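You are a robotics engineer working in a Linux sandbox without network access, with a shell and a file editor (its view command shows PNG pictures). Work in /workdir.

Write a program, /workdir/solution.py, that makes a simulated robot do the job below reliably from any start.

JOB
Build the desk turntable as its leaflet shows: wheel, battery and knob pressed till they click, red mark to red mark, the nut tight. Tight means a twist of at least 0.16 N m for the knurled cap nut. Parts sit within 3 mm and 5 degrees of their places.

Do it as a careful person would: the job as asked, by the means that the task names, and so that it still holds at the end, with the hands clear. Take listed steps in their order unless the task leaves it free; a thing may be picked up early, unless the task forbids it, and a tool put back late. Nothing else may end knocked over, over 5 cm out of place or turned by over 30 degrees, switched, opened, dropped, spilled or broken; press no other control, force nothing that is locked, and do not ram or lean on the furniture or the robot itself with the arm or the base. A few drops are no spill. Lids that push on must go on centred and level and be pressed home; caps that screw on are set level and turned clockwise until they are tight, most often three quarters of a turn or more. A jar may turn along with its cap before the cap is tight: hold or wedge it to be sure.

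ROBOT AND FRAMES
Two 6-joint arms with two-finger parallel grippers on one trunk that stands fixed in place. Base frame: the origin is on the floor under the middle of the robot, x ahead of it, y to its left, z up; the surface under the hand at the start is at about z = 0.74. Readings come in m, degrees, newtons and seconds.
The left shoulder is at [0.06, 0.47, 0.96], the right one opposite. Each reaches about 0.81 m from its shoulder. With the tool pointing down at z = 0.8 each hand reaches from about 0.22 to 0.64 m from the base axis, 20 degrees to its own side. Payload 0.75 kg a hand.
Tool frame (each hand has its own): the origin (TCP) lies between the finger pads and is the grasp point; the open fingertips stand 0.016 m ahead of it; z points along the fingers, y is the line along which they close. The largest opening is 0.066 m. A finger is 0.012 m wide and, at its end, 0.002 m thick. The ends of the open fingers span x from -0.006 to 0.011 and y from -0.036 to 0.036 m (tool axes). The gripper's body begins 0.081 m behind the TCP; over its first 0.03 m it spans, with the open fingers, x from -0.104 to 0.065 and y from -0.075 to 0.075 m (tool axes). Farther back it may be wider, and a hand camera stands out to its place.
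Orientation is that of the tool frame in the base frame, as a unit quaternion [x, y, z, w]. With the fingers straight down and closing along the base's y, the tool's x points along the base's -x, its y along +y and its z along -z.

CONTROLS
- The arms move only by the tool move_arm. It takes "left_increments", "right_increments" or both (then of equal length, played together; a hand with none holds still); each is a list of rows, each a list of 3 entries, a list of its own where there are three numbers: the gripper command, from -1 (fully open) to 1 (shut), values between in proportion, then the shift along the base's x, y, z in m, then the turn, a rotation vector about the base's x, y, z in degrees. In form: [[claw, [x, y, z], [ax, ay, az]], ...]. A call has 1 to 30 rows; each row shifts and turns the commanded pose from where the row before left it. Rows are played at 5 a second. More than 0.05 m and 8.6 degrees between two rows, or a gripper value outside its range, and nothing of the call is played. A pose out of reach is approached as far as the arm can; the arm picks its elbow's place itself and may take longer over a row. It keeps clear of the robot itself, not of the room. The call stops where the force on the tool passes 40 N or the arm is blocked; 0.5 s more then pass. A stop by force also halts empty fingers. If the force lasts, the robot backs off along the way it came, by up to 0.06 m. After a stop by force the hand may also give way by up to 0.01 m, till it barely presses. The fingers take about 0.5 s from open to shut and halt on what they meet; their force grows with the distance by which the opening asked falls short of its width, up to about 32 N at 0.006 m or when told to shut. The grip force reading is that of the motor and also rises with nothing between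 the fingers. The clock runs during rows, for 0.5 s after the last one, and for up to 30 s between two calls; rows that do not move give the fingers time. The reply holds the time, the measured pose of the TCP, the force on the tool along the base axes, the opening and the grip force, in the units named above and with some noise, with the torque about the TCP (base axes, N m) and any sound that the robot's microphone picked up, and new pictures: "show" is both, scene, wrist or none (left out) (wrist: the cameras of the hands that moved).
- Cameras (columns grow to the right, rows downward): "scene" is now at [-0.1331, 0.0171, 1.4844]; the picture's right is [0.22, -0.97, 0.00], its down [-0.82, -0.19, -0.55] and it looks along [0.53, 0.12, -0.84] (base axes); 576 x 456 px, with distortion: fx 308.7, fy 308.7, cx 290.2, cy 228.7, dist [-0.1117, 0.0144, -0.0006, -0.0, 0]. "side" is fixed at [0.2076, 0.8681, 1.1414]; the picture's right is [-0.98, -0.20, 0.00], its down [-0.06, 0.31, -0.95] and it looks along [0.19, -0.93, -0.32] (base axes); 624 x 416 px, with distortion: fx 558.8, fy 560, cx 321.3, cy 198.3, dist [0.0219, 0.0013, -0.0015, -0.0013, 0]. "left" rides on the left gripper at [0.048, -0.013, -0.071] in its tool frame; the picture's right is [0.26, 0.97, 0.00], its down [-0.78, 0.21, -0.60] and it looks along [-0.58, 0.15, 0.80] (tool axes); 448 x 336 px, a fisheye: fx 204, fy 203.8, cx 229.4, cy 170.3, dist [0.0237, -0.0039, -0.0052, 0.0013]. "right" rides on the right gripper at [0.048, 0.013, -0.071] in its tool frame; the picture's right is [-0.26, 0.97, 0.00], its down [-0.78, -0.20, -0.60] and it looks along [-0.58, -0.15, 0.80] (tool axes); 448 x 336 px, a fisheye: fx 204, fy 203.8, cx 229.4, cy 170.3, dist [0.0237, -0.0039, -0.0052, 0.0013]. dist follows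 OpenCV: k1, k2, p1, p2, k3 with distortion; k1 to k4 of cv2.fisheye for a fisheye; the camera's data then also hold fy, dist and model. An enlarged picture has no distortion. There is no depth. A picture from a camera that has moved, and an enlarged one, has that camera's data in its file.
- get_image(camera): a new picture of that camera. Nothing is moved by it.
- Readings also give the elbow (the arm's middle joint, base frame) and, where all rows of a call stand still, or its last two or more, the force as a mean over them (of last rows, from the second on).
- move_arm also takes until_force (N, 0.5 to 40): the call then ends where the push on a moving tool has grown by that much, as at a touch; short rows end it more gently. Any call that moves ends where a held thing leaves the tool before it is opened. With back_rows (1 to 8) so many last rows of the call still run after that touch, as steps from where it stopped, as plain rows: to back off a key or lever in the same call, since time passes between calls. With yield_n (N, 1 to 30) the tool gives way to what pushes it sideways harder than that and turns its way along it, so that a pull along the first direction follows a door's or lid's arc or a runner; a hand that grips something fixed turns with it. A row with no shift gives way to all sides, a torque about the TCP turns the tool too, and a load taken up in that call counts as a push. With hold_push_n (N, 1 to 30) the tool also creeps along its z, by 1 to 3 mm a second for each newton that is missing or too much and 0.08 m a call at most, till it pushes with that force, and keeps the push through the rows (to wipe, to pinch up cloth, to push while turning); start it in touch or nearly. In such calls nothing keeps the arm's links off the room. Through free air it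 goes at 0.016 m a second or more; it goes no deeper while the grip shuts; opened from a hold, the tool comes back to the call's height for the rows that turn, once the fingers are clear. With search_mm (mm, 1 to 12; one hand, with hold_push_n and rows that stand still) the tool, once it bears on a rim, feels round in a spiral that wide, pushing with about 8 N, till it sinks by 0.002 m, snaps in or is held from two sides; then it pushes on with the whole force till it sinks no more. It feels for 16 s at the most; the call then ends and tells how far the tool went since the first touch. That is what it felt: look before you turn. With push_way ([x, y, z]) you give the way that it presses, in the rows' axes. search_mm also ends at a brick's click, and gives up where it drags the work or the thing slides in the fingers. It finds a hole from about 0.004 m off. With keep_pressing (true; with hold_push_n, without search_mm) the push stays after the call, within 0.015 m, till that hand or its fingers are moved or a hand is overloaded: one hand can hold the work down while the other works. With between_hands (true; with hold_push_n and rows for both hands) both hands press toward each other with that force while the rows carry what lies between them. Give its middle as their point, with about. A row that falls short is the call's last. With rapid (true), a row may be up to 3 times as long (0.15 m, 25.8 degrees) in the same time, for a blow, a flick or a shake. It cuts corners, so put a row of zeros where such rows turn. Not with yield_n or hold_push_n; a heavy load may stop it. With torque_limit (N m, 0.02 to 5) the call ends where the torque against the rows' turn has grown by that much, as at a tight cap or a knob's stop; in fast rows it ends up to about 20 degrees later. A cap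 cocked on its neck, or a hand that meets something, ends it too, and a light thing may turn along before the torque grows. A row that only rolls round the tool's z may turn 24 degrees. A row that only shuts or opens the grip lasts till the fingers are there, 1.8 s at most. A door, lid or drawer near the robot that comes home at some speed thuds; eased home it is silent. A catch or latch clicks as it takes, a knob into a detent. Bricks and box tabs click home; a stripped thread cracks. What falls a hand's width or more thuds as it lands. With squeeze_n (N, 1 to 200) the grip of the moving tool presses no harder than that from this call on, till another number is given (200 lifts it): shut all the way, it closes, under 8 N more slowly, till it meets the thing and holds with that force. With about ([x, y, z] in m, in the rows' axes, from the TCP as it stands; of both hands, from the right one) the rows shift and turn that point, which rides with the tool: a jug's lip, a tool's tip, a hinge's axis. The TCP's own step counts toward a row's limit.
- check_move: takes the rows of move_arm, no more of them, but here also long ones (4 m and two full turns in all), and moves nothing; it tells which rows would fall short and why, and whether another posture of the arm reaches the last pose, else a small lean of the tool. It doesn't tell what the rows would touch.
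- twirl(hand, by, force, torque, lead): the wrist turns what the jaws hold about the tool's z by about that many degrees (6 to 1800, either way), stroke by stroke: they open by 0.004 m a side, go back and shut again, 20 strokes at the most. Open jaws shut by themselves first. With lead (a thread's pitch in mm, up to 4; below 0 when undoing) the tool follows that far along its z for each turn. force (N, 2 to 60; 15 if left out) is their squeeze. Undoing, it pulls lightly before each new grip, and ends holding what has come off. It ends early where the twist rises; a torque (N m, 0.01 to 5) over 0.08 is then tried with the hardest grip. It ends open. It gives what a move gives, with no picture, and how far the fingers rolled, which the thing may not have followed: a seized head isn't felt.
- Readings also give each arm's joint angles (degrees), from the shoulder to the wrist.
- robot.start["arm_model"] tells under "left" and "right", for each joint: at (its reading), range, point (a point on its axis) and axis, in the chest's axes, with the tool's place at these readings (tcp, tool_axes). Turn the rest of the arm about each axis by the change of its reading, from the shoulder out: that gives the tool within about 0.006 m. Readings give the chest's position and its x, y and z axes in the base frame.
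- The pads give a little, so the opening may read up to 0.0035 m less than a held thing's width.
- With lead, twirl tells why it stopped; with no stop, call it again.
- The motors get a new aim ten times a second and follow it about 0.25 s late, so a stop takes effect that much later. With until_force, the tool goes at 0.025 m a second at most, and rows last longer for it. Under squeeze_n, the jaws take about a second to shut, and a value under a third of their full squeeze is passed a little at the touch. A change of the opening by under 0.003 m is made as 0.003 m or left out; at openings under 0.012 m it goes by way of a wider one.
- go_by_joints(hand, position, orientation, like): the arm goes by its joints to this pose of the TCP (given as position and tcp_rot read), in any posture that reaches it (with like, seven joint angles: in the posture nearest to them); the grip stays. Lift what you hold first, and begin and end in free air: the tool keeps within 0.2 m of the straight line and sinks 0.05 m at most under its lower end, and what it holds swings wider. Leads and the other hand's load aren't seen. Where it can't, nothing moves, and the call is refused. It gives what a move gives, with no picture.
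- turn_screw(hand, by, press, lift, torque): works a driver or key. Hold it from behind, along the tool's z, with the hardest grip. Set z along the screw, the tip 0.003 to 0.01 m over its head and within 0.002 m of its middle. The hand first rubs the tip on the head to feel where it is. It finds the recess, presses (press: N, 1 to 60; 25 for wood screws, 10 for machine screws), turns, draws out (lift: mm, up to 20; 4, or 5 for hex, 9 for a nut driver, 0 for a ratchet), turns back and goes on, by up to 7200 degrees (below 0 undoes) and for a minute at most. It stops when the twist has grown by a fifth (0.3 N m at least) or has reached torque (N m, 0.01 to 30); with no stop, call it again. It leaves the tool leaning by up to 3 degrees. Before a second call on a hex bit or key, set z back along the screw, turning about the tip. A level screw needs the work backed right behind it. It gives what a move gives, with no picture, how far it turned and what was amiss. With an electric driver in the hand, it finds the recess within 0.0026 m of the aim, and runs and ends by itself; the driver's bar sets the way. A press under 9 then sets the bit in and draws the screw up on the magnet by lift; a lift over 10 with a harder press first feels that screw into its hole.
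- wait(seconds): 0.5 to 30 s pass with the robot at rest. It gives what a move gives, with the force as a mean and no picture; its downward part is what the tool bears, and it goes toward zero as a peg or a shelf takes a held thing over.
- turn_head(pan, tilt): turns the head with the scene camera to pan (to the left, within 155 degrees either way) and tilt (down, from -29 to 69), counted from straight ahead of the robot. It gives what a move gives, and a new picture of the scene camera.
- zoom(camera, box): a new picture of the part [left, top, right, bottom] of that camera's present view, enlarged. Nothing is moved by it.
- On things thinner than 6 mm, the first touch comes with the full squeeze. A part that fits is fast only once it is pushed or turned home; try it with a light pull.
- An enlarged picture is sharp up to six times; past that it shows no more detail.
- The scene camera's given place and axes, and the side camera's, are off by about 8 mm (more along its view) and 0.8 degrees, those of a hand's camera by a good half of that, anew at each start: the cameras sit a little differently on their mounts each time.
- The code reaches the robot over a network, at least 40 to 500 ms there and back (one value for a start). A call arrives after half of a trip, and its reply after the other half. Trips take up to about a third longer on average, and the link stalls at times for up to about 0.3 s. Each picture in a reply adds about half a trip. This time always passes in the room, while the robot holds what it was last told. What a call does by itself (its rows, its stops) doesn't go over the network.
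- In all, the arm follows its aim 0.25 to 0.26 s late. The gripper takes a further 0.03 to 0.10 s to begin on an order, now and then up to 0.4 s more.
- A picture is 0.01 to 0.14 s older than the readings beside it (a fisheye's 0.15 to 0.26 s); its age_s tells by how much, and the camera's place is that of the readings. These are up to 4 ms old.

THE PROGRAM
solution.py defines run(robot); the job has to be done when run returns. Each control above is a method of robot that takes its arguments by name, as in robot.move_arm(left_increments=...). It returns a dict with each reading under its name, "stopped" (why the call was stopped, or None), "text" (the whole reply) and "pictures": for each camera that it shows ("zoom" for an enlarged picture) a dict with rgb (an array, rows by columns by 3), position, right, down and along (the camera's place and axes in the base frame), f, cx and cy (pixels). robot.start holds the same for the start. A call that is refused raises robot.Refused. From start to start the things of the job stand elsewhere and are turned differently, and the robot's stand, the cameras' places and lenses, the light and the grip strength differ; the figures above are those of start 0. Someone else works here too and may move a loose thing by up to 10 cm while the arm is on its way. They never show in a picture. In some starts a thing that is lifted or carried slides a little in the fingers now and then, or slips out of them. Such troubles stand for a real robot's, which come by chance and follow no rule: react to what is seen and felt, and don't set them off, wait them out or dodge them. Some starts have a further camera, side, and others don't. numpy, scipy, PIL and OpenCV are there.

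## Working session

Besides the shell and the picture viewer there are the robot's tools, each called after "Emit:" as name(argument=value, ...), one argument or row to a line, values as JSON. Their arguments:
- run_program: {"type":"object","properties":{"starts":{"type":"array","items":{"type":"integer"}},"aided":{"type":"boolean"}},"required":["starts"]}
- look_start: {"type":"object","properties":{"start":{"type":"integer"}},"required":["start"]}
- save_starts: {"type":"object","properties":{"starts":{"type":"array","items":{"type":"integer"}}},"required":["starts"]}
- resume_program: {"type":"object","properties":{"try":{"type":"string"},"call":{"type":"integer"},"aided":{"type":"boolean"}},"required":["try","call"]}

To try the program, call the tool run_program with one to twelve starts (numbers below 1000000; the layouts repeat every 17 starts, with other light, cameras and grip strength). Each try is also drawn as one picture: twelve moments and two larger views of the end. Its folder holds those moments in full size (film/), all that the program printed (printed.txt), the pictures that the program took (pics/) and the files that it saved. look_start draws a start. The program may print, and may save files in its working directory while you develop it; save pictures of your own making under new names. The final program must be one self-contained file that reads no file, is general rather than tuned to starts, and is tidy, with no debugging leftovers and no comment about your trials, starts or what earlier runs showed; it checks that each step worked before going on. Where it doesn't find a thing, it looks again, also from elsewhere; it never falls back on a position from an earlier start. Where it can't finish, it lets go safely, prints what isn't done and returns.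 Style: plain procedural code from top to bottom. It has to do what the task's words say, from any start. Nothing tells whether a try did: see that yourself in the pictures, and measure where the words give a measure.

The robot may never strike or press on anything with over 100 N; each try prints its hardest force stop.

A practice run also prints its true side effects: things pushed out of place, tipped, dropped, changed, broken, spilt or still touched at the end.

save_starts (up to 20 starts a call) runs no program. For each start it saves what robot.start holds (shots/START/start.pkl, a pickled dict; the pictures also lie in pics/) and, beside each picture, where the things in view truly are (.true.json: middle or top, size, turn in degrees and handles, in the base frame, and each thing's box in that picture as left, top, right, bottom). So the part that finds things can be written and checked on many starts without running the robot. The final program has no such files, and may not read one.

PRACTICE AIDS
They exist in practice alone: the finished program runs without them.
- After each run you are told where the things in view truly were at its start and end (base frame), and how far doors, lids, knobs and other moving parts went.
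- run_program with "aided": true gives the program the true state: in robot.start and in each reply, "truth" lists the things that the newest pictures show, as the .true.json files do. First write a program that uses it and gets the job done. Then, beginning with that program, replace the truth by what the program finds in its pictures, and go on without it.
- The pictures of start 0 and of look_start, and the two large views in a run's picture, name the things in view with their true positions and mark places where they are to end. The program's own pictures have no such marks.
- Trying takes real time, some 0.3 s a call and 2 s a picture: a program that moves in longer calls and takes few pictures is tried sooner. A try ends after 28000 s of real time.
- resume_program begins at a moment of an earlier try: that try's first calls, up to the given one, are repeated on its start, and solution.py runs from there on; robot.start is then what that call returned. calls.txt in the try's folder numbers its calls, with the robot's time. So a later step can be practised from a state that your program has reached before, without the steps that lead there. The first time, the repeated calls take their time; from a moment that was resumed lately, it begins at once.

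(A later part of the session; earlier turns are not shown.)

```bash
cd /workdir && cat src/3_*.py src/4_*.py
```

```text
# ---------------------------------------------------------------- arms
# Joints: waist, shoulder, elbow, forearm roll, wrist pitch, tool roll.

UPPER_ARM, ELBOW_BEND = np.hypot(60, 300), heading([300, 60])
FOREARM, HAND = 300.0, 199.7
WIDEST = 66.0
CRUISE = 165.0                                       # the height over the table at which the hands travel
STIFFNESS = np.array([43, 265, 227, 78, 37, 10.4])   # N m / rad
PARKED = np.array([-5.0, -20, 115, 0, 85, 0])
FLANGE = shift([0.6, 0, 0])                          # the fingers' frame in that of the readings


def shoulder(hand):
    return np.array([60.0, 470.0 * SIDE[hand], 960.0])


def chain(hand, q):
    """The tool's pose, and the place and the axis of each joint."""
    s = -SIDE[hand]
    waist = shift(shoulder(hand)) @ turn(2, s * q[0])
    elbow = waist @ turn(1, q[1]) @ shift([60, 0, 300]) @ turn(1, q[2] - 90)
    wrist = elbow @ shift([FOREARM, 0, 0]) @ turn(0, s * q[3])
    tool = wrist @ turn(1, q[4]) @ turn(0, s * q[5]) @ shift([HAND, 0, 0]) @ turn(1, 90)
    places = np.array([T[:3, 3] for T in (waist, waist, elbow, wrist, wrist, wrist)])
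    axes = np.array([s * UP, waist[:3, 1], waist[:3, 1], s * wrist[:3, 0], wrist[:3, 1], s * tool[:3, 2]])
    return tool, places, axes


def forward(hand, q):
    return chain(hand, q)[0]


def inverse(hand, T, longest=UPPER_ARM + FOREARM - 0.01):
    """The joint angles that give a tool pose, or a stack of poses; out of reach, those of the stretched arm."""
    s = -SIDE[hand]
    x, y, z = (T[..., :3, 3] - HAND * T[..., :3, 2] - shoulder(hand)).T
    span = np.clip(np.sqrt(x * x + y * y + z * z), 50, longest)
    lean = np.arccos((UPPER_ARM ** 2 + span ** 2 - FOREARM ** 2) / (2 * UPPER_ARM * span))
    bend = np.arccos((span ** 2 - UPPER_ARM ** 2 - FOREARM ** 2) / (2 * UPPER_ARM * FOREARM))
    waist, upper = np.arctan2(y, x), np.arctan2(np.hypot(x, y), z) - lean
    forearm = Rotation.from_euler('ZY', np.stack([waist, upper + bend - np.pi / 2], -1))
    W = (forearm.inv().as_matrix() @ T[..., :3, :3]).T
    q = [s * waist, upper, bend, s * np.arctan2(W[2, 1], -W[2, 2]), np.arccos(np.clip(W[2, 0], -1, 1)),
         s * np.arctan2(W[1, 0], -W[0, 0])]
    return np.degrees(q).T + [0, -ELBOW_BEND, ELBOW_BEND, 0, 0, 0]


def joints_for(hand, T):
    """The joint readings at which the fingers truly have the pose T."""
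    return inverse(hand, T @ inv(FLANGE), 600) - ARMS[hand]['zero']


def reading_error(hand):
    """What takes the pose that is read to the true one, in the arm's present posture."""
    arm = ARMS[hand]
    return forward(hand, arm['joints'] + arm['zero']) @ inv(forward(hand, arm['joints']))


def tool_pose(hand):
    return reading_error(hand) @ ARMS[hand]['read'] @ FLANGE


def note(reply):
    """Takes over the readings of a reply, and counts the clicks heard."""
    WORLD['clicks'] += any(sound in str(reply.get('heard')) for sound in ('snap', 'click'))
    for hand, arm in ARMS.items():
        R = Rotation.from_quat(reply[hand + '_tcp_rot']).as_matrix()
        arm['read'] = pose(R, 1000 * np.array(reply[hand + '_position']))
        arm['joints'] = inverse(hand, arm['read'])
        arm['opening'] = 1000 * reply[hand + '_gripper_width']
    return reply


def command_for(hand, q, way, push=(0, 0, 0)):
    """The pose to ask for so that the joints, moving the given way, come to rest at q and push with a force."""
    tool, places, axes = chain(hand, q)
    reach = norm((places[3] - places[0])[:2]) / 1000
    sag = np.array([0.1, 0.05 - 2.95 * reach, -0.12, 0, -0.2, 0.14])
    friction = np.array([0.11, 0.38 + 1.5 * reach, 0.43, 0.15, 0.25, 0.15])
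    torque = np.cross(axes, tool[:3, 3] - places) @ push / 1000
    return forward(hand, q + sag + friction * way + np.degrees(torque / STIFFNESS) + ARMS[hand]['trim'])


def play(robot, hand, commands, still=2):
    """Sends the hand through the commanded poses. Tells whether it was not stopped on the way."""
    arm = ARMS[hand]
    rows = []
    for command in commands:
        step = offset(command, arm['command'])
        count = int(max(norm(step[:3]) / 48, norm(step[3:]) / 8.4)) + 1
        rows += [[arm['claw'], (step[:3] / count / 1000).tolist(), (step[3:] / count).tolist()]] * count
        arm['command'] = command
    rows += [[arm['claw'], [0, 0, 0], [0, 0, 0]]] * still
    for first in range(0, len(rows), 30):
        if note(robot.move_arm(**{hand + '_increments': rows[first:first + 30]}))['stopped']:
            arm['command'] = arm['read']
            return False
    return True


def line(hand, start, end, pace):
    """The joint readings along a straight line, pace mm apart."""
    step = offset(end, start)
    count = int(max(norm(step[:3]) / pace, norm(step[3:]) / 6)) + 1
    return [joints_for(hand, twisted(start, step * k / count, start[:3, 3])) for k in range(1, count + 1)]


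def follow(robot, hand, path, push=(0, 0, 0), still=2):
    """Moves the joints along a path, first taking up their friction."""
    path = np.array([ARMS[hand]['joints'], *path])
    ahead = np.arange(len(path))
    ways = np.clip((path[np.minimum(ahead + 2, len(path) - 1)] - path[np.maximum(ahead - 2, 0)]) / 0.15, -1, 1)
    return play(robot, hand, [command_for(hand, q, way, push) for q, way in zip(path, ways)], still)


def glide(robot, hand, target, pace=12, push=(0, 0, 0), still=2):
    return follow(robot, hand, line(hand, tool_pose(hand), target, pace), push, still)


def settle(robot, hand, target, within=0.7, tries=4):
    """Brings the fingers to the target through free air, learning what the arm lacks of its command."""
    arm = ARMS[hand]
    for _ in range(tries):
        error = offset(tool_pose(hand), target)
        if norm(error[:2]) < within and abs(error[2]) < 1.5 * within and norm(error[3:]) < 1.5:
            return
        glide(robot, hand, target)
        arm['trim'] = np.clip(arm['trim'] + 0.5 * (joints_for(hand, target) - arm['joints']), -2, 2)


def aloft(T):
    return raised(T, max(TABLE + CRUISE - T[2, 3], 0))


def travel(robot, hand, target):
    """Goes straight up, over everything on the table, and straight down to the target."""
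    here = tool_pose(hand)
    start, end = joints_for(hand, aloft(here)), joints_for(hand, aloft(target))
    count = int(np.max(np.abs(end - start) / [4, 5, 6, 7, 7, 7])) + 2
    over = [joints_for(hand, aloft(forward(hand, q + ARMS[hand]['zero']) @ FLANGE)) for q in np.linspace(start, end, count)]
    return follow(robot, hand, line(hand, here, aloft(here), 30) + over + line(hand, aloft(target), target, 25), still=3)


def claw_for(opening):
    return 1 - 2 * min(opening, WIDEST) / WIDEST


def set_jaws(robot, hand, opening, rows=3):
    ARMS[hand]['claw'] = claw_for(opening)
    return play(robot, hand, [], rows)


def roll(robot, hand, angle, pace, **limits):
    """Rolls the tool clockwise about its own axis, and rests. Returns the reply."""
    arm = ARMS[hand]
    count = int(abs(angle) / pace) + 1
    rows = [[arm['claw'], [0, 0, 0], (arm['command'][:3, 2] * angle / count).tolist()]] * count
    rows += [[arm['claw'], [0, 0, 0], [0, 0, 0]]] * 2
    reply = note(robot.move_arm(**{hand + '_increments': rows}, **limits))
    arm['command'] = arm['read'] if reply['stopped'] else arm['command'] @ turn(2, angle)
    return reply


def jump(robot, hand, q):
    """Goes by the joints, high in free air; afterwards the command is known exactly."""
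    T = forward(hand, q)
    try:
        note(robot.go_by_joints(hand=hand, position=(T[:3, 3] / 1000).tolist(), like=np.insert(q, 2, 0).tolist(),
                                orientation=Rotation.from_matrix(T[:3, :3]).as_quat().tolist()))
        ARMS[hand].update(command=T, trim=np.zeros(6))
    except robot.Refused:
        travel(robot, hand, T)


def park(robot, hand):
    """Takes the hand out of the head camera's way."""
    if np.abs(ARMS[hand]['joints'] - PARKED).max() > 5:
        glide(robot, hand, aloft(tool_pose(hand)), pace=25, still=0)
        jump(robot, hand, PARKED)


# ---------------------------------------------------------------- pictures

RIM = 60   # pixels round the edge maps


def camera_pose(picture):
    u, _, v = np.linalg.svd(np.c_[picture['right'], picture['down'], picture['along']])
    return pose(u @ v, 1000 * np.array(picture['position']))


def zoom(robot, camera, box):
    """An enlarged picture, with the camera's corrected pose and what of the robot hides things in it."""
    picture = robot.zoom(camera=camera, box=[int(edge) for edge in box])['pictures']['zoom']
    view = {'image': cv2.GaussianBlur(picture['rgb'].astype('f4'), (0, 0), 0.8), 'f': picture['f'],
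            'centre': np.array([picture['cx'], picture['cy']]) - 0.5, 'given': camera_pose(picture),
            'source': camera, 'blinds': []}
    if camera == 'scene':
        view['camera'] = view['given'] @ WORLD['head fix']
    else:
        arm = ARMS[camera]
        view['camera'] = reading_error(camera) @ view['given'] @ arm['eye fix']
        view['tool'] = view['camera'] @ inv(arm['eye'])
        view['blinds'] = moved(fingers_shape(arm['opening']), view['tool'])['solids']
    return view


def look(robot, camera, point, radius):
    """An enlarged picture of what lies within radius of the point."""
    if camera == 'scene':
        lens, place = WORLD['lens'], camera_pose(WORLD['lens']) @ WORLD['head fix']
    else:
        lens, place = ARMS[camera]['lens'], tool_pose(camera) @ ARMS[camera]['eye']
    p = apply(inv(place), point)
    rim = np.clip((p[:2] + radius * np.array([[-1, 0], [0, -1], [1, 0], [0, 1]])) / max(p[2], 20), -1.3, 1.3)
    r = norm(rim, axis=1, keepdims=True) + 1e-9
    rim *= np.arctan(r) / r if lens['model'] == 'fisheye' else 1 + lens['dist'][0] * r ** 2 + lens['dist'][1] * r ** 4
    edges = (rim * lens['f'] + [lens['cx'], lens['cy']])[[0, 1, 2, 3], [0, 1, 0, 1]]
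    height, width = lens['rgb'].shape[:2]
    return zoom(robot, camera, np.clip(edges, [0, 0, 40, 40], [width - 40, height - 40, width, height]))


def project(view, points):
    p = (points - view['camera'][:3, 3]) @ view['camera'][:3, :3]
    return view['f'] * p[..., :2] / np.maximum(p[..., 2:], 1e-3) + view['centre']


def in_picture(view, pixels, margin=3):
    height, width = view['image'].shape[:2]
    return ((pixels > margin) & (pixels < [width - 1 - margin, height - 1 - margin])).all(-1)


def sample(view, pixels):
    pixels = pixels.astype('f4')
    return cv2.remap(view['image'], pixels[..., 0], pixels[..., 1], cv2.INTER_LINEAR, borderMode=cv2.BORDER_REPLICATE)


def outline(shape, X, view, blinds=(), spacing=4):
    """Points along the edges that show of the shape at pose X: in its own frame, as pixels, and their normals."""
    eye = apply(inv(X), view['camera'][:3, 3])
    a, b, n1, n2 = shape['edges'].transpose(1, 0, 2)
    sight = eye - (a + b) / 2
    way = unit(sight)
    face1, face2 = (n1 * way).sum(1), (n2 * way).sum(1)
    crease = (face1 > 0) & ((n1 * n2).sum(1) < 0.9)
    shows = np.where(n2.any(1), ((face1 > 0) != (face2 > 0)) | crease, face1 > 0.12)
    length = shows * norm(np.cross(b - a, way), axis=1) * view['f'] / norm(sight, axis=1) / spacing
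    ends = np.cumsum(length)
    at = np.arange(0.5, ends[-1])
    k = np.searchsorted(ends, at)
    own = b[k] - ((ends[k] - at) / length[k])[:, None] * (b[k] - a[k])
    points = apply(X, own)
    pixels = project(view, points)
    seen = in_picture(view, pixels)
    seen[seen] = ~hidden(own[seen], eye, shape['solids'], -0.12)
    seen[seen] = ~hidden(points[seen], view['camera'][:3, 3], view['blinds'] + list(blinds), 0.5)
    along = unit(project(view, points + 0.1 * unit(b[k] - a[k]) @ X[:3, :3].T) - pixels)[seen]
    return own[seen], pixels[seen], np.c_[-along[:, 1], along[:, 0]]


def edges_across(view, pixels, normals, reach):
    """The four strongest edges along each normal: how far off they are, and how strong."""
    steps = np.arange(-reach - 2, reach + 3)
    line = pixels[:, None] + steps[:, None] * normals[:, None]
    along = np.c_[normals[:, 1], -normals[:, 0]][:, None]
    profile = sum(sample(view, line + t * along) for t in (-3, -1.5, 0, 1.5, 3)) / 5
    slope = norm(profile[:, 2:] - profile[:, :-2], axis=2) / 3.5
    before, here, after = slope[:, :-2], slope[:, 1:-1], slope[:, 2:]
    strength = np.where((here > before) & (here >= after) & (here > 1.6), here, 0)
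    place = steps[2:-2] + 0.5 * (before - after) / np.minimum(before - 2 * here + after, -1e-6)
    best = np.argsort(-strength, 1)[:, :4]
    strength = np.take_along_axis(strength, best, 1)
    return np.where(strength > 0.12 * strength[:, :1], np.take_along_axis(place, best, 1), 1e3), strength


def fit(shape, X, views, freedom, blinds=(), reaches=(8, 4, 3), expected=None, spacing=4):
    """Moves the shape from pose X onto the edges in the views. It keeps near the expected pose, by freedom
    (mm and degrees on each axis). Returns the pose and the share of its outline that lies on edges."""
    expected = X if expected is None else expected
    middle = shape['edges'][:, 0].mean(0)
    stiffness = np.diag(1 / np.array(freedom, float) ** 2)
    for reach in reaches:
        found = [(view, *outline(view.get('shape', shape), X, view, blinds, spacing)) for view in views]
        found = [(view, own, pixels, normals, *edges_across(view, pixels, normals, reach))
                 for view, own, pixels, normals in found if len(own) > 5]
        if not found:
            return X, 0.0
        for scale in np.geomspace(reach / 2, max(0.6, reach / 6), 5):
            about = apply(X, middle)
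            A, b, misses = stiffness.copy(), -stiffness @ offset(X, expected, apply(expected, middle)), []
            for view, own, pixels, normals, place, strength in found:
                points, camera = apply(X, own), view['camera']
                miss = place - ((project(view, points) - pixels) * normals).sum(1)[:, None]
                weight = np.minimum(strength / 6, 1) / (1 + (miss / scale) ** 2) ** 2
                best = np.arange(len(own)), weight.argmax(1)
                p = (points - camera[:3, 3]) @ camera[:3, :3]
                slope = np.c_[normals, -(normals * p[:, :2]).sum(1) / p[:, 2]] * view['f'] / p[:, 2:] @ camera[:3, :3].T
                J = np.c_[slope, np.radians(np.cross(points - about, slope))]
                A += J.T @ (J * weight[best][:, None])
                b += J.T @ (weight[best] * miss[best])
                misses.append(miss[best])
            X = twisted(X, np.linalg.solve(A, b), about)
    return X, float(np.exp(-np.concatenate(misses) ** 2 / 2).mean())


def best_of(trials):
    """Of poses that come each with a score, the one with the highest."""
    return max(trials, key=lambda trial: trial[1])


def edge_maps(view, shrink):
    """How clearly an edge runs in each of twelve directions at each pixel of the shrunken picture."""
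    if shrink not in view:
        image = cv2.resize(view['image'], None, fx=1 / shrink, fy=1 / shrink, interpolation=cv2.INTER_AREA)
        gx, gy = cv2.Sobel(image, cv2.CV_32F, 1, 0) / 8, cv2.Sobel(image, cv2.CV_32F, 0, 1) / 8
        xx, xy, yy = (gx * gx).mean(2), (gx * gy).mean(2), (gy * gy).mean(2)
        direction, strength = np.arctan2(2 * xy, xx - yy), np.sqrt(xx + yy)
        maps = [cv2.GaussianBlur(strength / (strength + 4) * np.maximum(np.cos(direction - k * np.pi / 6), 0) ** 2,
                                 (0, 0), 0.9) for k in range(12)]
        view[shrink] = np.array([np.pad(m - 0.7 * cv2.blur(m, (9, 9)), RIM) for m in maps])
    return view[shrink]


def slide(shape, X, view, radius, blinds=(), shrink=2, level=True):
    """Slides the outline over the picture, up to radius mm. Returns the best match and the pose there,
    which keeps its height if level is set and its distance if not."""
    own, pixels, normals = outline(shape, X, view, blinds, 2 * shrink)
    if len(own) < 8:
        return 0.0, X
    camera, middle = view['camera'], apply(X, own.mean(0))
    pixel = shrink * apply(inv(camera), middle)[2] / view['f']
    span = min(int(radius / pixel) + 1, RIM - 1)
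    maps = edge_maps(view, shrink)
    directions = np.round(np.arctan2(normals[:, 1], normals[:, 0]) * 12 / np.pi).astype(int) % 12
    score = np.zeros((2 * span + 1, 2 * span + 1), 'f4')
    for k, (x, y) in zip(directions, np.round((pixels + 0.5) / shrink - 0.5).astype(int) + RIM - span):
        score += maps[k, y:y + 2 * span + 1, x:x + 2 * span + 1]
    _, best, _, where = cv2.minMaxLoc(score)
    step = camera[:3, :2] @ (np.array(where) - span) * pixel
    if level:
        ray = middle + step - camera[:3, 3]
        step -= ray * step[2] / ray[2]
    return best / len(own), shift(step) @ X
```

```bash
cd /workdir && cat src/5_*.py src/7_*.py
```

```text
# ---------------------------------------------------------------- finding things

CELL = 2.0
PALE = ('roller', 'nut')
GAZES = [(0, 50), (6, 46), (-6, 54)]
GROUND = np.dstack(np.meshgrid(np.arange(140, 800, CELL), np.arange(-520, 520, CELL), [TABLE], indexing='ij'))


def overview(robot):
    """The whole work place in one view, made of two enlarged pictures."""
    view, other = [look(robot, 'scene', [400, y, TABLE], 245) for y in (215, -215)]
    height, width = view['image'].shape[:2]
    scale = view['f'] / other['f']
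    corner = view['centre'] - scale * other['centre']
    image = cv2.warpAffine(other['image'], np.c_[scale * np.eye(2), corner], (int(corner[0] + scale * width), height),
                           flags=cv2.INTER_CUBIC, borderMode=cv2.BORDER_REPLICATE)
    seam = np.s_[:, width - 8:width - 3]
    gain = float(np.median((view['image'][seam] + 1) / (image[seam] + 1)))
    image *= max(gain, 1)
    image[:, :width - 3] = view['image'][:, :width - 3] / min(gain, 1)
    view['image'] = image
    view['mat'] = mat_colour(view, GROUND[60:240, 130:390])
    return view


def log_colours(rgb):
    logs = np.log(np.maximum(rgb, 0) + 8)
    return np.stack([logs[..., 0] - logs[..., 1], logs[..., 2] - logs[..., 1], logs.mean(-1)], -1)


def mat_colour(view, points):
    """The usual colour at these points of the table; its hue is taken from pixels that are not overexposed."""
    points = points.reshape(-1, 3)[::7]
    points = points[in_picture(view, project(view, points))]
    points = points[~hidden(points, view['camera'][:3, 3], view['blinds'], 5)]
    if len(points) < 10:
        return np.zeros(3)
    rgb = sample(view, project(view, points)[None])[0]
    colours = log_colours(rgb)
    off = norm(colours[:, :2] - np.median(colours[:, :2], 0), axis=1)
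    usual = off <= max(0.06, np.percentile(off, 20))
    unclipped = usual & (rgb.max(1) <= max(246, np.percentile(rgb[usual].max(1), 10)))
    return np.r_[np.median(colours[unclipped, :2], 0), np.median(colours[usual, 2])]


def tones(view, rgb):
    """Colours of the view against that of its mat, and whether all channels, or any, are overexposed."""
    if 'mat' not in view:
        view['mat'] = mat_colour(view, GROUND[WORLD['bare'] > 0])
    return np.concatenate([log_colours(rgb) - view['mat'], np.stack([rgb.min(-1), rgb.max(-1)], -1) > 240], -1)


def likeness(kind, colours):
    tone, spread = TONES[kind]
    match = np.exp(-(((colours[..., :3] - tone) / spread) ** 2).sum(-1) / 2)
    return np.maximum(match, colours[..., 3] * (kind in PALE)).astype('f4')


def is_mat(colours):
    glare = np.clip(colours[..., 2], 0, 0.06) + 0.04 * colours[..., 4]
    return (np.abs(colours[..., 0]) < 0.05) & (np.abs(colours[..., 1] + glare) < 0.05 + glare) & (colours[..., 2] > -0.6)


def silhouette(shape, X, view):
    """The pixels that the shape covers in the view."""
    mask = np.zeros(view['image'].shape[:2], 'u1')
    cv2.fillConvexPoly(mask, cv2.convexHull(project(view, apply(X, shape['edges'][:, 0])).round().astype('i4')), 1)
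    return mask


def chart_table(view):
    """Maps the bare mat, the work area that it spans up to the line of tape, and the leaflet that stands at its back."""
    pixels = project(view, GROUND)
    colours = tones(view, sample(view, pixels))
    bare = cv2.morphologyEx((is_mat(colours) & in_picture(view, pixels)).astype('u1'), cv2.MORPH_OPEN, np.ones((3, 3)))
    tape = cv2.HoughLines((1 - bare) & np.roll(bare, 9, 1) & np.roll(bare, -9, 1), 1, np.radians(0.5), 80)
    for distance, slant in [] if tape is None else tape[0]:
        rows, columns = np.indices(bare.shape)
        bare[np.abs(columns * np.cos(slant) + rows * np.sin(slant) - distance) < 2] = 0
    labels = cv2.connectedComponents(bare, connectivity=4)[1]
    middle = labels[60:240, 180:340]
    cells = np.argwhere(labels == np.bincount(middle[middle > 0]).argmax())
    area = cv2.fillConvexPoly(np.zeros_like(bare), cv2.convexHull(cells[:, ::-1].astype('i4')), 1)
    paper = (likeness('roller', colours) > 0.1) & (GROUND[..., 0] > 560) & (cv2.dilate(area, np.ones((121, 1))) > 0)
    paper = cv2.morphologyEx(paper.astype('u1'), cv2.MORPH_CLOSE, np.ones((1, 5)))
    count, labels, stats, _ = cv2.connectedComponentsWithStats(paper)
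    cells = np.argwhere(np.isin(labels, [k for k in range(1, count) if stats[k, cv2.CC_STAT_WIDTH] * CELL > 120]))
    WORLD.update(leaflet=[], area=area, around=cv2.dilate(area, np.ones((1, 101))))
    if len(cells):
        hull = cv2.convexHull(cells[:, ::-1].astype('i4'))[:, 0]
        foot = GROUND[hull[:, 1], hull[:, 0]]
        WORLD['leaflet'] = solid(np.r_[foot, foot + [120, 0, 250]])['solids']
        for scope in ('area', 'around'):
            cv2.fillConvexPoly(WORLD[scope], hull, 0)
    WORLD['bare'] = bare & area


def kind_of(name):
    return name.split()[0]


def middle_of(kind, X):
    return apply(X, MIDDLES[kind])


def corners(kind, X):
    return apply(X, SHAPES[kind]['edges'][:, 0])


def resting(kind, rest, yaw, x, y, floor=TABLE):
    """The pose of a thing that lies in that way with its middle over x, y."""
    R = turn(2, yaw) @ rest @ shift(-MIDDLES[kind])
    return shift([x, y, floor - corners(kind, R)[:, 2].min()]) @ R


def floor_under(point):
    """The height of the table, the base's plate or the holder's at this point."""
    for kind, half, height in (('base', (125, 75), 14), ('holder', (30, 90), 12)):
        if kind in THINGS and (np.abs(apply(inv(THINGS[kind]), point)[:2]) < half).all():
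            return TABLE + height
    return TABLE


def fitted_shapes():
    return [moved(SHAPES[STEPS[step][0]], THINGS['base'] @ STEPS[step][1]) for step in WORLD['done'] if 'base' in THINGS]


def shape_of(kind):
    """A thing's shape; the base's has the parts that are fitted to it."""
    if kind != 'base':
        return SHAPES[kind]
    return join(SHAPES['base'], *[moved(SHAPES[STEPS[step][0]], STEPS[step][1]) for step in WORLD['done']])


def recognise(kind, view, point, radius, blinds=(), freedom=(6, 6, 1, 1, 1, 10)):
    """The resting pose of the thing that best fits the view within radius of the point, and how well it fits."""
    shape, eye = shape_of(kind), view['camera'][:3, 3]
    span = SIZES[kind] * view['f'] / norm(point - eye)
    shrink = int(np.clip(span / 12, 1, 5))
    trials = []
    for rank, (rest, period) in enumerate(RESTS[kind]):
        if rest is UPSIDE_DOWN and view['source'] == 'scene':
            continue
        found = []
        for yaw in np.arange(0, period or 1, 5 if SIZES[kind] > 60 else 15):
            floors = {TABLE} if SIZES[kind] > 90 else {TABLE, floor_under(point + unit(eye - point) * 10), floor_under(point)}
            for floor in floors:
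                height = middle_of(kind, resting(kind, rest, yaw, 0, 0, floor))[2]
                x, y, _ = point + (eye - point) * (height - point[2]) / (eye - point)[2]
                found.append(slide(shape, resting(kind, rest, yaw, x, y, floor), view, radius, blinds, shrink))
        for _, X in sorted(found, key=lambda trial: -trial[0])[:4]:
            X, quality = fit(shape, X, [view], freedom, blinds, (3 * shrink + 2, 2 * shrink + 1, 3), spacing=min(shrink + 1, 4))
            trials.append((quality - 0.03 * rank, X))
    quality, X = max(trials, key=lambda trial: trial[0])
    return X, quality


def colour_match(kind, X, view):
    """How well the thing's colour fills its place in the view and ends there, from 0 to 1."""
    inside = silhouette(SHAPES[kind], X, view)
    if not inside.any():
        return 0.0
    reach = 2 * int(np.sqrt(inside.sum()) / 12) + 5
    ring = cv2.dilate(inside, np.ones((reach, reach))) - cv2.dilate(inside, np.ones((3, 3)))
    within, around = [(likeness(kind, tones(view, view['image'][mask > 0])) > 0.15).mean() for mask in (inside, ring)]
    return min(within / (0.2 if kind in ('motor', 'base') else 0.55), 1) * (1 - around)


def candidates(kind, view, scope, plates):
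    """The places in the scope that have most of the thing's colour, other things left out but for the plates named."""
    taken = [moved(SHAPES[kind_of(name)], X) for name, X in THINGS.items() if name not in plates]
    free = np.ones(view['image'].shape[:2], 'u1')
    for shape in taken + fitted_shapes():
        free &= 1 - silhouette(shape, np.eye(4), view)
    height = np.clip(MIDDLES[kind][2], 12, 14 if SIZES[kind] > 60 else 35)
    pixels = project(view, GROUND + height * UP)
    free = cv2.remap(cv2.erode(free, np.ones((5, 5))), *pixels.astype('f4').transpose(2, 0, 1), cv2.INTER_NEAREST)
    score = likeness(kind, tones(view, sample(view, pixels))) * free * in_picture(view, pixels) * scope
    score = cv2.GaussianBlur(score, (0, 0), SIZES[kind] / CELL / 3)
    peaks = np.argwhere((score >= cv2.dilate(score, np.ones((9, 9)))) & (score > 0.04))
    peaks = peaks[np.argsort(-score[tuple(peaks.T)])[:2 if SIZES[kind] > 40 else 6]]
    return [GROUND[i, j] + height * UP for i, j in peaks]


def read_label(X, view):
    """Turns the battery's pose so that its red mark is where the view shows it, or else out of sight.
    Also tells whether the view has shown the mark."""
    spots = np.array([[[x, y, 30] for x in (-5, 0, 5) for y in (17, 19, 21)]])
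    trials = []
    for k, flip in enumerate((np.eye(4), turn(2, 180), turn(1, 180), turn(0, 180))):
        Y = X @ shift(MIDDLES['battery']) @ flip @ shift(-MIDDLES['battery'])
        points = apply(Y, spots)
        facing = unit(view['camera'][:3, 3] - points[0, 4]) @ Y[:3, 2]
        rgb = sample(view, project(view, points))[0]
        red = np.mean(rgb[:, 0] > 1.15 * rgb[:, 1:].max(1) + 5)
        trials.append((1 + red if red > 0.3 and facing > 0 else -max(facing - 0.15, 0) - 0.01 * k, Y))
    score, X = max(trials, key=lambda trial: trial[0])
    return X, score > 1


def cell_of(points):
    """The row and the column of GROUND under each point."""
    cells = np.round((points[..., :2] - GROUND[0, 0, :2]) / CELL).astype(int)
    return tuple(np.moveaxis(np.clip(cells, 0, np.array(GROUND.shape[:2]) - 1), -1, 0))


def plausible(kind, X):
    """Whether the thing could lie there without being in the room of another."""
    others = obstacles()
    middles = np.array([body[2] for body in others]).reshape(-1, 3)
    return (not inside(middles, moved(SHAPES[kind], X)['solids'], -4).any()
            and inside(corners(kind, X), others, -4).mean() < 0.1)


def search(robot, name, view, scope):
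    """Looks for a thing on the mat and on the plates, and closely at the likeliest places.
    A place where a hand has looked for it in vain comes last."""
    kind = kind_of(name)
    trials = []
    for point in np.unique(candidates(kind, view, scope, ()) + candidates(kind, view, scope, ('base', 'holder')), axis=0):
        X, quality = recognise(kind, view, point, 0.6 * SIZES[kind])
        score = quality * colour_match(kind, X, view)
        if score > 0.2 and scope[cell_of(middle_of(kind, X))] and plausible(kind, X):
            trials.append((score - sum(norm(X[:3, 3] - place) < 15 for place in WORLD['in vain'].get(kind, [])), X))
    for _, X in sorted(trials, key=lambda trial: -trial[0]):
        middle = middle_of(kind, X)
        close = look(robot, view['source'], middle, max(SIZES[kind], 100))
        X, quality = recognise(kind, close, middle, 8, obstacles())
        rivals = [recognise(other, close, middle, 8, obstacles())[1] for other in PALE if kind in PALE and other != kind]
        if quality * colour_match(kind, X, close) > 0.35 and plausible(kind, X) and quality > max(rivals, default=0):
            THINGS[name] = read_label(X, close)[0] if kind == 'battery' else X
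            return


def obstacles(but=None):
    """The solids of all things but the one named, the fitted parts among them."""
    lying = [moved(SHAPES[kind_of(name)], X) for name, X in THINGS.items() if name != but]
    return join(*lying, *fitted_shapes())['solids']


def still_there(name, view):
    kind, X = kind_of(name), THINGS[name]
    Y, quality = fit(shape_of(kind), X, [view], (4, 4, 0.5, 0.5, 0.5, 3), obstacles(but=name), (5, 3), spacing=3)
    moved_by = norm(corners(kind, Y) - corners(kind, X), axis=1).max()
    return quality > 0.55 and moved_by < 5 and colour_match(kind, Y, view) > 0.4


def missing():
    """The things that are neither known to lie somewhere, nor in a hand, nor fitted."""
    known = [*THINGS, *WORLD['done'].values(), *[arm['part'] for arm in ARMS.values()]]
    return [name for name in NAMES if name not in known]


def survey(robot):
    """Parks the arms and brings the places of the things up to date.
    A thing that shows nowhere may be hidden, so it keeps its place until a hand has looked there."""
    for hand in SIDE:
        park(robot, hand)
    view = overview(robot)
    chart_table(view)
    doubtful = {name: THINGS[name] for name in THINGS if not still_there(name, view)}
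    for name in doubtful:
        del THINGS[name]
    for name in missing():
        search(robot, name, view, cv2.erode(WORLD['area'] | np.roll(WORLD['area'], -15, 1), np.ones((5, 5))))
        if name in doubtful and name not in THINGS and plausible(kind_of(name), doubtful[name]):
            THINGS[name] = doubtful[name]


def shift_gaze(robot):
    """Turns the head to its next way of looking at the table."""
    pan, tilt = GAZES[WORLD['gazes'] % len(GAZES)]
    WORLD['gazes'] += 1
    WORLD['lens'] = robot.turn_head(pan=pan, tilt=tilt)['pictures']['scene']


def pointing(azimuth, tilt=0):
    """The tool pointing down, leaning out by tilt toward the azimuth, its camera looking that way."""
    return turn(2, azimuth) @ turn(1, 180 - tilt)


def lean(hand, point):
    """The tilt with which the hand easily reaches the point."""
    return np.clip((norm((point - shoulder(hand))[:2]) - 510) / 3, 0, 40)


def viewpoint(hand, point, swing, tilt, distance):
    """The tool pose whose camera looks at the point from that far."""
    T = pointing(heading(point - shoulder(hand)) + swing, tilt)
    return shift(point - apply(T @ ARMS[hand]['eye'], [0, 0, distance])) @ T


def look_around(robot, kinds):
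    """Passes the hands' cameras over the table, and beyond the work area, until things of these kinds are found."""
    for hand, side in SIDE.items():
        for x, y in ((340, 230), (340, 20), (560, 20), (560, 230)):
            if any(kind_of(name) in kinds for name in missing()):
                point = np.array([x, side * y, TABLE])
                travel(robot, hand, viewpoint(hand, point, 0, lean(hand, point) / 3, 300))
                view = look(robot, hand, point, 190)
                for name in missing():
                    search(robot, name, view, WORLD['around'])
        park(robot, hand)

# ---------------------------------------------------------------- calibration

def find_fingers(robot, hand):
    """Finds where the hand's camera truly sits from the fingers' outlines at three openings."""
    arm = ARMS[hand]
    views = []
    for opening in (34, 50, WIDEST):
        set_jaws(robot, hand, opening, 4)
        view = zoom(robot, hand, (112, 84, 336, 252))
        view.update(camera=arm['eye'], blinds=[], shape=fingers_shape(arm['opening']))
        view['shape']['solids'] = []
        views.append(view)
    trials = []
    for depth in (-10, -5, 0, 5, 10):
        X = slide(views[-1]['shape'], shift(arm['eye'][:3, 2] * depth), views[-1], 14, shrink=3, level=False)[1]
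        X = fit(views[-1]['shape'], X, views[-1:], [5, 5, 5, 0.2, 0.2, 0.2], reaches=(16, 10, 6, 4))[0]
        trials.append(fit(views[-1]['shape'], X, views, [4, 4, 4, 0.4, 0.4, 0.4], reaches=(6, 4, 3), expected=np.eye(4)))
    X, quality = best_of(trials)
    eye = inv(X) @ arm['eye']
    arm['eye fix'], arm['eye'] = arm['eye fix'] @ inv(arm['eye']) @ eye, eye
    return quality


def solve_zeros(sightings, base):
    """Finds the joints' zero errors and the base's pose from sightings of the base. Returns the worst misfit too."""
    def misfits(x):
        zeros, X = {'left': x[:6], 'right': x[6:12]}, on_table(*x[12:15]) @ shift(UP * x[15])
        errors = [offset(forward(hand, q + zeros[hand]) @ FLANGE, X @ tool) for hand, q, tool in sightings]
        priors = np.r_[x[:12] / np.tile([1, 1, 1, 4, 4, 4], 2), (x[12:14] - base[:2, 3]) / 12, x[15] / 2]
        return np.r_[np.ravel(np.array(errors) * [1, 1, 1, 4, 4, 4]), priors]

    result = least_squares(misfits, np.r_[np.zeros(12), base[:2, 3], heading(base[:, 0]), 0])
    ARMS['left']['zero'], ARMS['right']['zero'] = result.x[:6], result.x[6:12]
    return on_table(*result.x[12:15]) @ shift(UP * result.x[15]), np.abs(result.fun[:6 * len(sightings)]).max()


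def sight_base(view, X, radius, blinds=()):
    """The base's pose in a hand's view, sought within radius of X, and how well it fits."""
    shape, freedom = shape_of('base'), (30, 30, 30, 5, 5, 5)
    trials = []
    for yaw in (0, -5, 5):
        start = slide(shape, X @ turn(2, yaw), view, radius, blinds, 4, level=False)[1]
        trials.append(fit(shape, start, [view], freedom, blinds, (16, 8, 4, 3, 3)))
        if trials[-1][1] > 0.7:
            break
    return best_of(trials)


def calibrate(robot):
    """Calibrates the fingers, the joints and the head camera by views of the base. Tells whether they agree."""
    seen, sightings = THINGS['base'], []
    for hand in SIDE:
        for k, (swing, tilt, distance) in enumerate([(0, 10, 350), (-35, 15, 290), (0, 25, 360), (35, 15, 290)]):
            centre = apply(THINGS['base'], 14 * UP)
            travel(robot, hand, viewpoint(hand, centre, swing, tilt, distance))
            if k == 0 and find_fingers(robot, hand) < 0.7:
                return False
            view = look(robot, hand, centre, 170)
            X, quality = sight_base(view, THINGS['base'], 50)
            if quality < 0.55:
                return False
            sightings.append((hand, ARMS[hand]['joints'], inv(X) @ view['tool']))
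            THINGS['base'], misfit = solve_zeros(sightings, seen)
        park(robot, hand)
    view = look(robot, 'scene', apply(seen, 14 * UP), 130)
    X, quality = fit(SHAPES['base'], seen, [view], (10, 10, 10, 0.6, 0.6, 0.6), reaches=(8, 4, 3, 3))
    if quality < 0.55 or misfit > 4:
        return False
    WORLD['head fix'] = inv(view['given']) @ THINGS['base'] @ inv(X) @ view['camera']
    return True
```

```bash
cd /workdir && cat src/6_*.py src/9_*.py
```

```text
# ---------------------------------------------------------------- planning

PINCH = np.array([2.5, 0.0, 11.0])   # where the pads take hold, in the tool's frame
PLAY = 13.0                          # how much wider than a part the jaws open round it
ROUND = ('roller', 'bearing', 'wheel', 'platter', 'nut', 'knob')


def spins(count):
    return np.array([turn(2, a) for a in np.arange(count) * 360 / count])


# The turns that leave a part as good as it was.
SYMMETRIES = {kind: spins(24 if kind in ROUND else 4 if kind == 'motor' else 1) for kind in SHAPES}
SYMMETRIES['roller'] = np.concatenate([spins(24), turn(1, 180) @ spins(24)])

# Where a part may be pinched (the fingers close along y of that frame), its width there, and what that costs.
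HOLDS = {
    'base': [(shift(SPINDLE + z * UP) @ S, width, cost) for z, width, cost in ((53, 10, 0), (62, 36, 20)) for S in spins(12)],
    'roller': [(np.eye(4), 24, 0), (turn(0, 90), 25.4, 1)] + [(turn(0, a), 25.4, 7) for a in (30, -30, 60, -60)],
    'motor': [(shift(18 * UP), 28, 0)] + [(shift(38 * UP) @ turn(2, a), 5, 3) for a in (22.5, 45, 67.5)],
    'bearing': [(shift(16 * UP), 26, 0)],
    'wheel': [(shift(9.5 * UP), 30, 0)],
    'platter': [(shift(20 * UP), 36, 0)],
    'nut': [(shift(10 * UP), 28, 0)],
    'guard': [(shift(53 * UP) @ S, width, cost) for S, width, cost in zip(spins(4), (40, 12) * 2, (0.5, 0) * 2)],
    'knob': [(shift(12 * UP), 22, 0)],
    'battery': [(shift(18 * UP) @ S, width, 0) for S, width in zip(spins(4), (50, 22) * 2)]
    + [(shift(15 * UP) @ turn(0, a), 30, 0) for a in (90, -90)],
}

# A grip is the tool's pose in the part's frame, the part's width, and the grip's cost.
GRIPS = {kind: [(H @ turn(1, pitch) @ shift(-PINCH), width, cost) for H, width, cost in holds
                for pitch in np.arange(0, 360, 7.5)] for kind, holds in HOLDS.items()}


def hand_points(opening):
    """Points over the fingers, the hand's camera and the face of the gripper's body."""
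    finger = [[x, opening / 2 + y, z] for z in np.r_[17, np.arange(13, -81, -6)]
              for x in np.linspace(np.interp(z, [-45, -35, 17], [-24, -20, -2.5]),
                                   np.interp(z, [-45, -30, 17], [28, 21, 7.8]), 4 if z > -10 else 8)
              for y in (np.interp(z, [-35, 17], [5, 0]), np.interp(z, [-35, 17], [26, 2]))]
    body = [[x, y, -78] for x in np.linspace(-107, 68, 21) for y in np.linspace(-78, 78, 19) if abs(x) < 40 or abs(y) < 40]
    camera = [[x, y, -61] for x in (38, 48, 58) for y in np.linspace(-24, 24, 7)]
    return np.concatenate([finger, np.array(finger) * [1, -1, 1], body, camera])


def relief(solids):
    """The height of the solids' tops over each cell of the table."""
    heights = np.full(GROUND.shape[:2], TABLE, 'f4')
    for normals, distances, middle, radius in solids:
        (top, left), (bottom, right) = cell_of(middle - radius), cell_of(middle + radius)
        box = np.s_[top:bottom + 1, left:right + 1]
        rise = np.where(np.abs(normals[:, 2]) < 1e-4, 1e-4, normals[:, 2])
        z = (distances + 1 - GROUND[box][..., :2] @ normals[:, :2].T) / rise
        roof, floor = z[..., rise > 0].min(-1), z[..., rise < 0].max(-1)
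        heights[box] = np.maximum(heights[box], np.where(roof > floor, roof, 0))
    return heights


def reliefs(but):
    """The heights round a part that is to be handled, with no margin and with two wider ones."""
    heights = relief(obstacles(but) + WORLD['leaflet'])
    return [cv2.dilate(heights, cv2.getStructuringElement(cv2.MORPH_ELLIPSE, (size, size))) for size in (1, 5, 9)]


def body_gap(tools):
    """How much room the hand has before the robot's own stand at each tool pose."""
    balls = np.array([[x, side * y, z, r] for x, y, z, r in ((0, 11, -153, 91), (2, 21, -70, 101), (-115, 18, -110, 49))
                      for side in (1, -1)])
    middles = balls[:, :3] @ tools[:, :3, :3].transpose(0, 2, 1) + tools[:, None, :3, 3]
    return (norm(np.maximum(middles[..., [0, 2]] - [131, 803], 0), axis=2) - balls[:, 3]).min(1)


def strain(hand, tools, slack=0):
    """How awkward each tool pose is for the arm; infinite where it is out of reach.
    A pose like one that has not worked costs more."""
    _, _, elbow, roll, pitch, spin = np.abs(inverse(hand, tools) - ARMS[hand]['zero']).T
    tilt = np.degrees(np.arccos(np.clip(-tools[:, 2, 2], -1, 1)))
    gap = body_gap(tools)
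    cost = ((tilt / 40) ** 2 + (np.maximum(70 - elbow, 0) / 25) ** 2 + (roll / 120) ** 2 + (spin / 160) ** 4
            + (np.maximum(35 - pitch, 0) / 20) ** 2 + (np.maximum(20 - gap, 0) / 7) ** 2 + 15 * tools[:, 2, 1] ** 2)
    for T in ARMS[hand]['setbacks']:
        cost += 3 * ((norm(tools[:, :3, 3] - T[:3, 3], axis=1) < 25) & (norm(tools[:, :3, :3] - T[:3, :3], axis=(1, 2)) < 0.5))
    margin = np.min([(elbow - 32) / 2, 150 - elbow, 120 - roll, pitch - 15, 115 - pitch, (160 - spin) / 3, gap], 0)
    return np.where(margin > -slack, cost, np.inf)


def crowding(tools, width, heights):
    """How near the open hand comes to other things at each tool pose; infinite where it would touch."""
    points = hand_points(min(width + PLAY, WIDEST)) @ tools[:, :3, :3].transpose(0, 2, 1) + tools[:, None, :3, 3]
    cells = cell_of(points)
    touch, near, nearish = [(points[..., 2] < level[cells] + gap).any(1) for level, gap in zip(heights, (0.5, 1.5, 2))]
    return np.where(touch, np.inf, 2 * near + 0.5 * nearish)


def levelled(kind, X):
    """A round part's pose, turned about its axis so that its y lies level."""
    if kind not in ROUND or abs(X[2, 2]) > 0.99:
        return X
    y = unit(np.cross(UP, X[:3, 2]))
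    return pose(np.c_[np.cross(y, X[:3, 2]), y, X[:3, 2]], X[:3, 3])


def options(kind, X, heights, steepest=61):
    """For each hand and grip: the least cost of holding the part at pose X, and the tool's pose for it."""
    grips, widths, costs = map(np.array, zip(*GRIPS[kind]))
    tools = levelled(kind, X) @ SYMMETRIES[kind] @ grips[:, None]
    usable = (-tools[..., 2, 2] > np.cos(np.radians(steepest))) & (np.abs(tools[..., 2, 1]) < 0.3)
    cost = np.full((2,) + usable.shape, np.inf)
    if usable.any():
        cost[:, usable] = [strain(hand, tools[usable]) for hand in SIDE]
    for width in set(widths):
        chosen = np.isfinite(cost).any(0) & (widths == width)[:, None]
        cost[:, chosen] += crowding(tools[chosen], width, heights)
    return (cost.min(2) + costs).ravel(), tools[np.arange(len(grips)), cost.argmin(2)].reshape(-1, 4, 4)


def free_spots(name, heights, shunned):
    """A few places with room for the part and the fingers, spread over the arms' easy reach."""
    kind = kind_of(name)
    own = relief(moved(SHAPES[kind], THINGS[name])['solids']) > TABLE if name in THINGS else False
    free = (heights[0] <= TABLE) & ((WORLD['bare'] > 0) | own) & ~shunned
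    room = cv2.distanceTransform(free.astype('u1'), cv2.DIST_L2, 5) * CELL - SIZES[kind] + 10 * (kind == 'guard')
    cost = np.where(room > 8, np.maximum(36 - room, 0) * 8, np.inf)
    spots = []
    for x, y in ((300, 0), (310, 200), (310, -200), (430, 200), (430, -200)):
        total = cost + norm(GROUND[..., :2] - [x, y], axis=2)
        best = np.unravel_index(total.argmin(), total.shape)
        if np.isfinite(total[best]):
            spots.append(GROUND[best])
    return spots


def waypoints(name, X, heights, shunned):
    """The poses in which the part, now at pose X, could be set down for the time being."""
    kind = kind_of(name)
    rests = RESTS[kind][:2 if kind in ('battery', 'roller') else 1]
    rests += RESTS[kind][2:] if kind in ROUND and kind != 'roller' and X[2, 2] < -0.5 else []
    return [resting(kind, rest, yaw, x, y) for x, y, _ in free_spots(name, heights, shunned) for rest, period in rests
            for yaw in np.arange(0, 360 if kind == 'battery' else period or 1, 30)]


def plan(name, seat, shunned=None):
    """The next move that takes a part toward its seat; with cells to shun, out of them to a place on the way.
    The battery is first stood up, so that its mark can be seen.
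    Returns the hand, the grip, the tool's poses at both ends, and the place on the table unless it is the seat."""
    kind, heights = kind_of(name), reliefs(but=name)
    pick, pick_tools = options(kind, THINGS[name], heights)
    put, put_tools = options(kind, seat, heights, steepest=3 if kind == 'nut' else 47)
    unread = kind == 'battery' and THINGS[name][2, 2] < 0.9
    ends = [(put + (np.inf if unread or shunned is not None else 0), put_tools, None)]
    if np.min(pick + ends[0][0]) > 5 and kind != 'base':
        places = waypoints(name, THINGS[name], heights, np.zeros(heights[0].shape, bool) if shunned is None else shunned)
        stops = [options(kind, X, heights) for X in places]
        costs = np.array([cost for cost, _ in stops]).reshape(-1, len(put))
        onward = put
        for _ in range(3):
            remaining = np.minimum((costs + onward).min(1), 60) + 3
            onward = np.minimum(put, (costs + remaining[:, None]).min(0, initial=np.inf))
        ends += [(cost + rest, tools, X) for (cost, tools), rest, X in zip(stops, remaining, places)]
    cost, tools, place = min(ends, key=lambda end: np.min(pick + end[0]))
    best = np.argmin(pick + cost)
    if not np.isfinite(pick + cost)[best]:
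        return None
    hand, grip = divmod(best, len(GRIPS[kind]))
    return {'hand': list(SIDE)[hand], 'grip': GRIPS[kind][grip][0], 'width': GRIPS[kind][grip][1],
            'pick': pick_tools[best], 'put': tools[best], 'place': place, 'cost': (pick + cost)[best]}


def footprint(poses, margin):
    """The cells that the base sweeps between these poses."""
    rim = np.concatenate([apply(X, rectangle(250 + 2 * margin, 150 + 2 * margin, 0, r=12 + margin)) for X in poses])
    hull = cv2.convexHull(np.c_[cell_of(rim)[::-1]].astype('i4'))
    return cv2.fillConvexPoly(np.zeros(GROUND.shape[:2], 'u1'), hull, 1) > 0


def in_the_way(cells):
    return [name for name, X in THINGS.items()
            if name != 'base' and cells[cell_of(corners(kind_of(name), X))].any()]


def awkwardness(X):
    """How hard the seats of a base at pose X are to reach for the nearer arm, the nut's above all."""
    seats = np.array([apply(X, seat[:3, 3]) for _, seat in STEPS])
    reach = np.min([norm((seats - shoulder(hand))[:, :2], axis=1) for hand in SIDE], 0)
    nut = reach[[kind for kind, _ in STEPS].index('nut')]
    return np.sum((np.maximum(reach - 530, 0) / 50) ** 2) + (max(nut - 530, 0) / 15) ** 2


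def corridor(X, Y):
    return footprint([X, Y], 2) | footprint([twisted(X, offset(Y, X) * 0.3, X[:3, 3]), Y], 12)


def choose_stand():
    """Where the base should stand: in easy reach, at the end of a straight way with little in it."""
    X = THINGS['base']
    tolls = {'platter': 8, 'guard': 2, **dict.fromkeys(WORLD['stuck'], 30), 'holder': 100}
    trials = [(awkwardness(X) - 2, X)]
    for x in range(310, 480, 15):
        for y in range(-120, 200, 15):
            Y = pose(X[:3, :3], [x, y, X[2, 3]])
            if WORLD['area'][footprint([Y], 20)].all():
                toll = sum(tolls.get(name, 1) for name in in_the_way(corridor(X, Y)))
                trials.append((awkwardness(Y) + toll + norm((Y - X)[:2, 3]) / 150, Y))
    return min(trials, key=lambda trial: trial[0])[1]



# ---------------------------------------------------------------- the job

PATIENCE = 16   # moves in a row that may pass without a further part being fitted


def wake(robot):
    WORLD.update({'done': {}, 'faults': [], 'clicks': 0, 'gazes': 0, 'in vain': {}, 'stuck': [],
                  'head fix': np.eye(4), 'calibrated': False})
    for hand in SIDE:
        ARMS[hand] = {'zero': np.zeros(6), 'trim': np.zeros(6), 'claw': -1, 'part': None, 'setbacks': [],
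                      'eye fix': np.eye(4), 'lens': robot.start['pictures'][hand]}
    note(robot.start)
    for hand, arm in ARMS.items():
        arm.update(eye=inv(tool_pose(hand)) @ camera_pose(arm['lens']), command=arm['read'])
        jump(robot, hand, PARKED)
    shift_gaze(robot)


def steps_due():
    return [step for step in range(len(STEPS)) if step not in WORLD['done']]


def make_room(robot, name, seat):
    """Looks closely at a part that no grip seems to suit. If still none does, moves one of its neighbours away."""
    kind = kind_of(name)
    middle = middle_of(kind, THINGS[name])
    hand = min(SIDE, key=lambda hand: norm(middle - shoulder(hand)))
    travel(robot, hand, viewpoint(hand, middle, 0, lean(hand, middle) / 3, 220))
    if inspect(robot, hand, name) is None:
        return
    if plan(name, THINGS['base'] @ seat):
        return advance(robot, name, steps_due()[0])
    near = norm((GROUND - middle)[..., :2], axis=2) < SIZES[kind] + 40
    clear(robot, [other for other in in_the_way(near) if other != name], THINGS['base'], near)


def fit_next_part(robot):
    """Moves the part that is due toward its seat."""
    step = steps_due()[0]
    kind, seat = STEPS[step]
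    names = [name for name in THINGS if kind_of(name) == kind]
    moves = {name: move for name in names if (move := plan(name, THINGS['base'] @ seat))}
    if moves:
        advance(robot, min(moves, key=lambda name: moves[name]['cost']), step)
    elif names:
        make_room(robot, names[0], seat)
    if step in WORLD['done'] and 'base' in THINGS:
        due = [STEPS[step][0] for step in steps_due()]
        if due[:1] == ['platter'] or not due:
            audit(robot, ('roller', 'bearing') if due else ('guard',))


def next_move(robot):
    """Looks over the table and does the one thing that is due."""
    survey(robot)
    for hand in SIDE:
        if ARMS[hand]['part']:
            return put_aside(robot, hand)
    wanted = ['base'] + [STEPS[step][0] for step in steps_due()[:None if WORLD['gazes'] < 2 else 1] if WORLD['calibrated']]
    if any(kind_of(name) in wanted for name in missing()):
        shift_gaze(robot)
        survey(robot)
        if WORLD['calibrated']:
            look_around(robot, wanted)
    if 'base' not in THINGS:
        return
    if not WORLD['calibrated']:
        WORLD['calibrated'] = calibrate(robot)
        return THINGS.clear()
    stand = choose_stand() if awkwardness(THINGS['base']) > 3 else THINGS['base']
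    if stand is THINGS['base'] or not plan('base', stand):
        return fit_next_part(robot)
    way = corridor(THINGS['base'], stand)
    names = [name for name in in_the_way(way) if name not in WORLD['stuck']]
    if not names:
        pull_base(robot, stand)
    elif not clear(robot, names, stand, way | footprint([stand], 25)):
        WORLD['stuck'] += names


def run(robot):
    wake(robot)
    most, idle = 0, 0
    while steps_due() and idle < PATIENCE:
        next_move(robot)
        idle = 0 if len(WORLD['done']) > most else idle + 1
        most = max(most, len(WORLD['done']))
    for hand in SIDE:
        if ARMS[hand]['part']:
            put_aside(robot, hand)
        park(robot, hand)
    faults = WORLD['faults'] + [f'the {STEPS[step][0]} is not fitted' for step in steps_due()]
    print('Not done: ' + '; '.join(faults) + '.' if faults else 'The turntable is built.')
```

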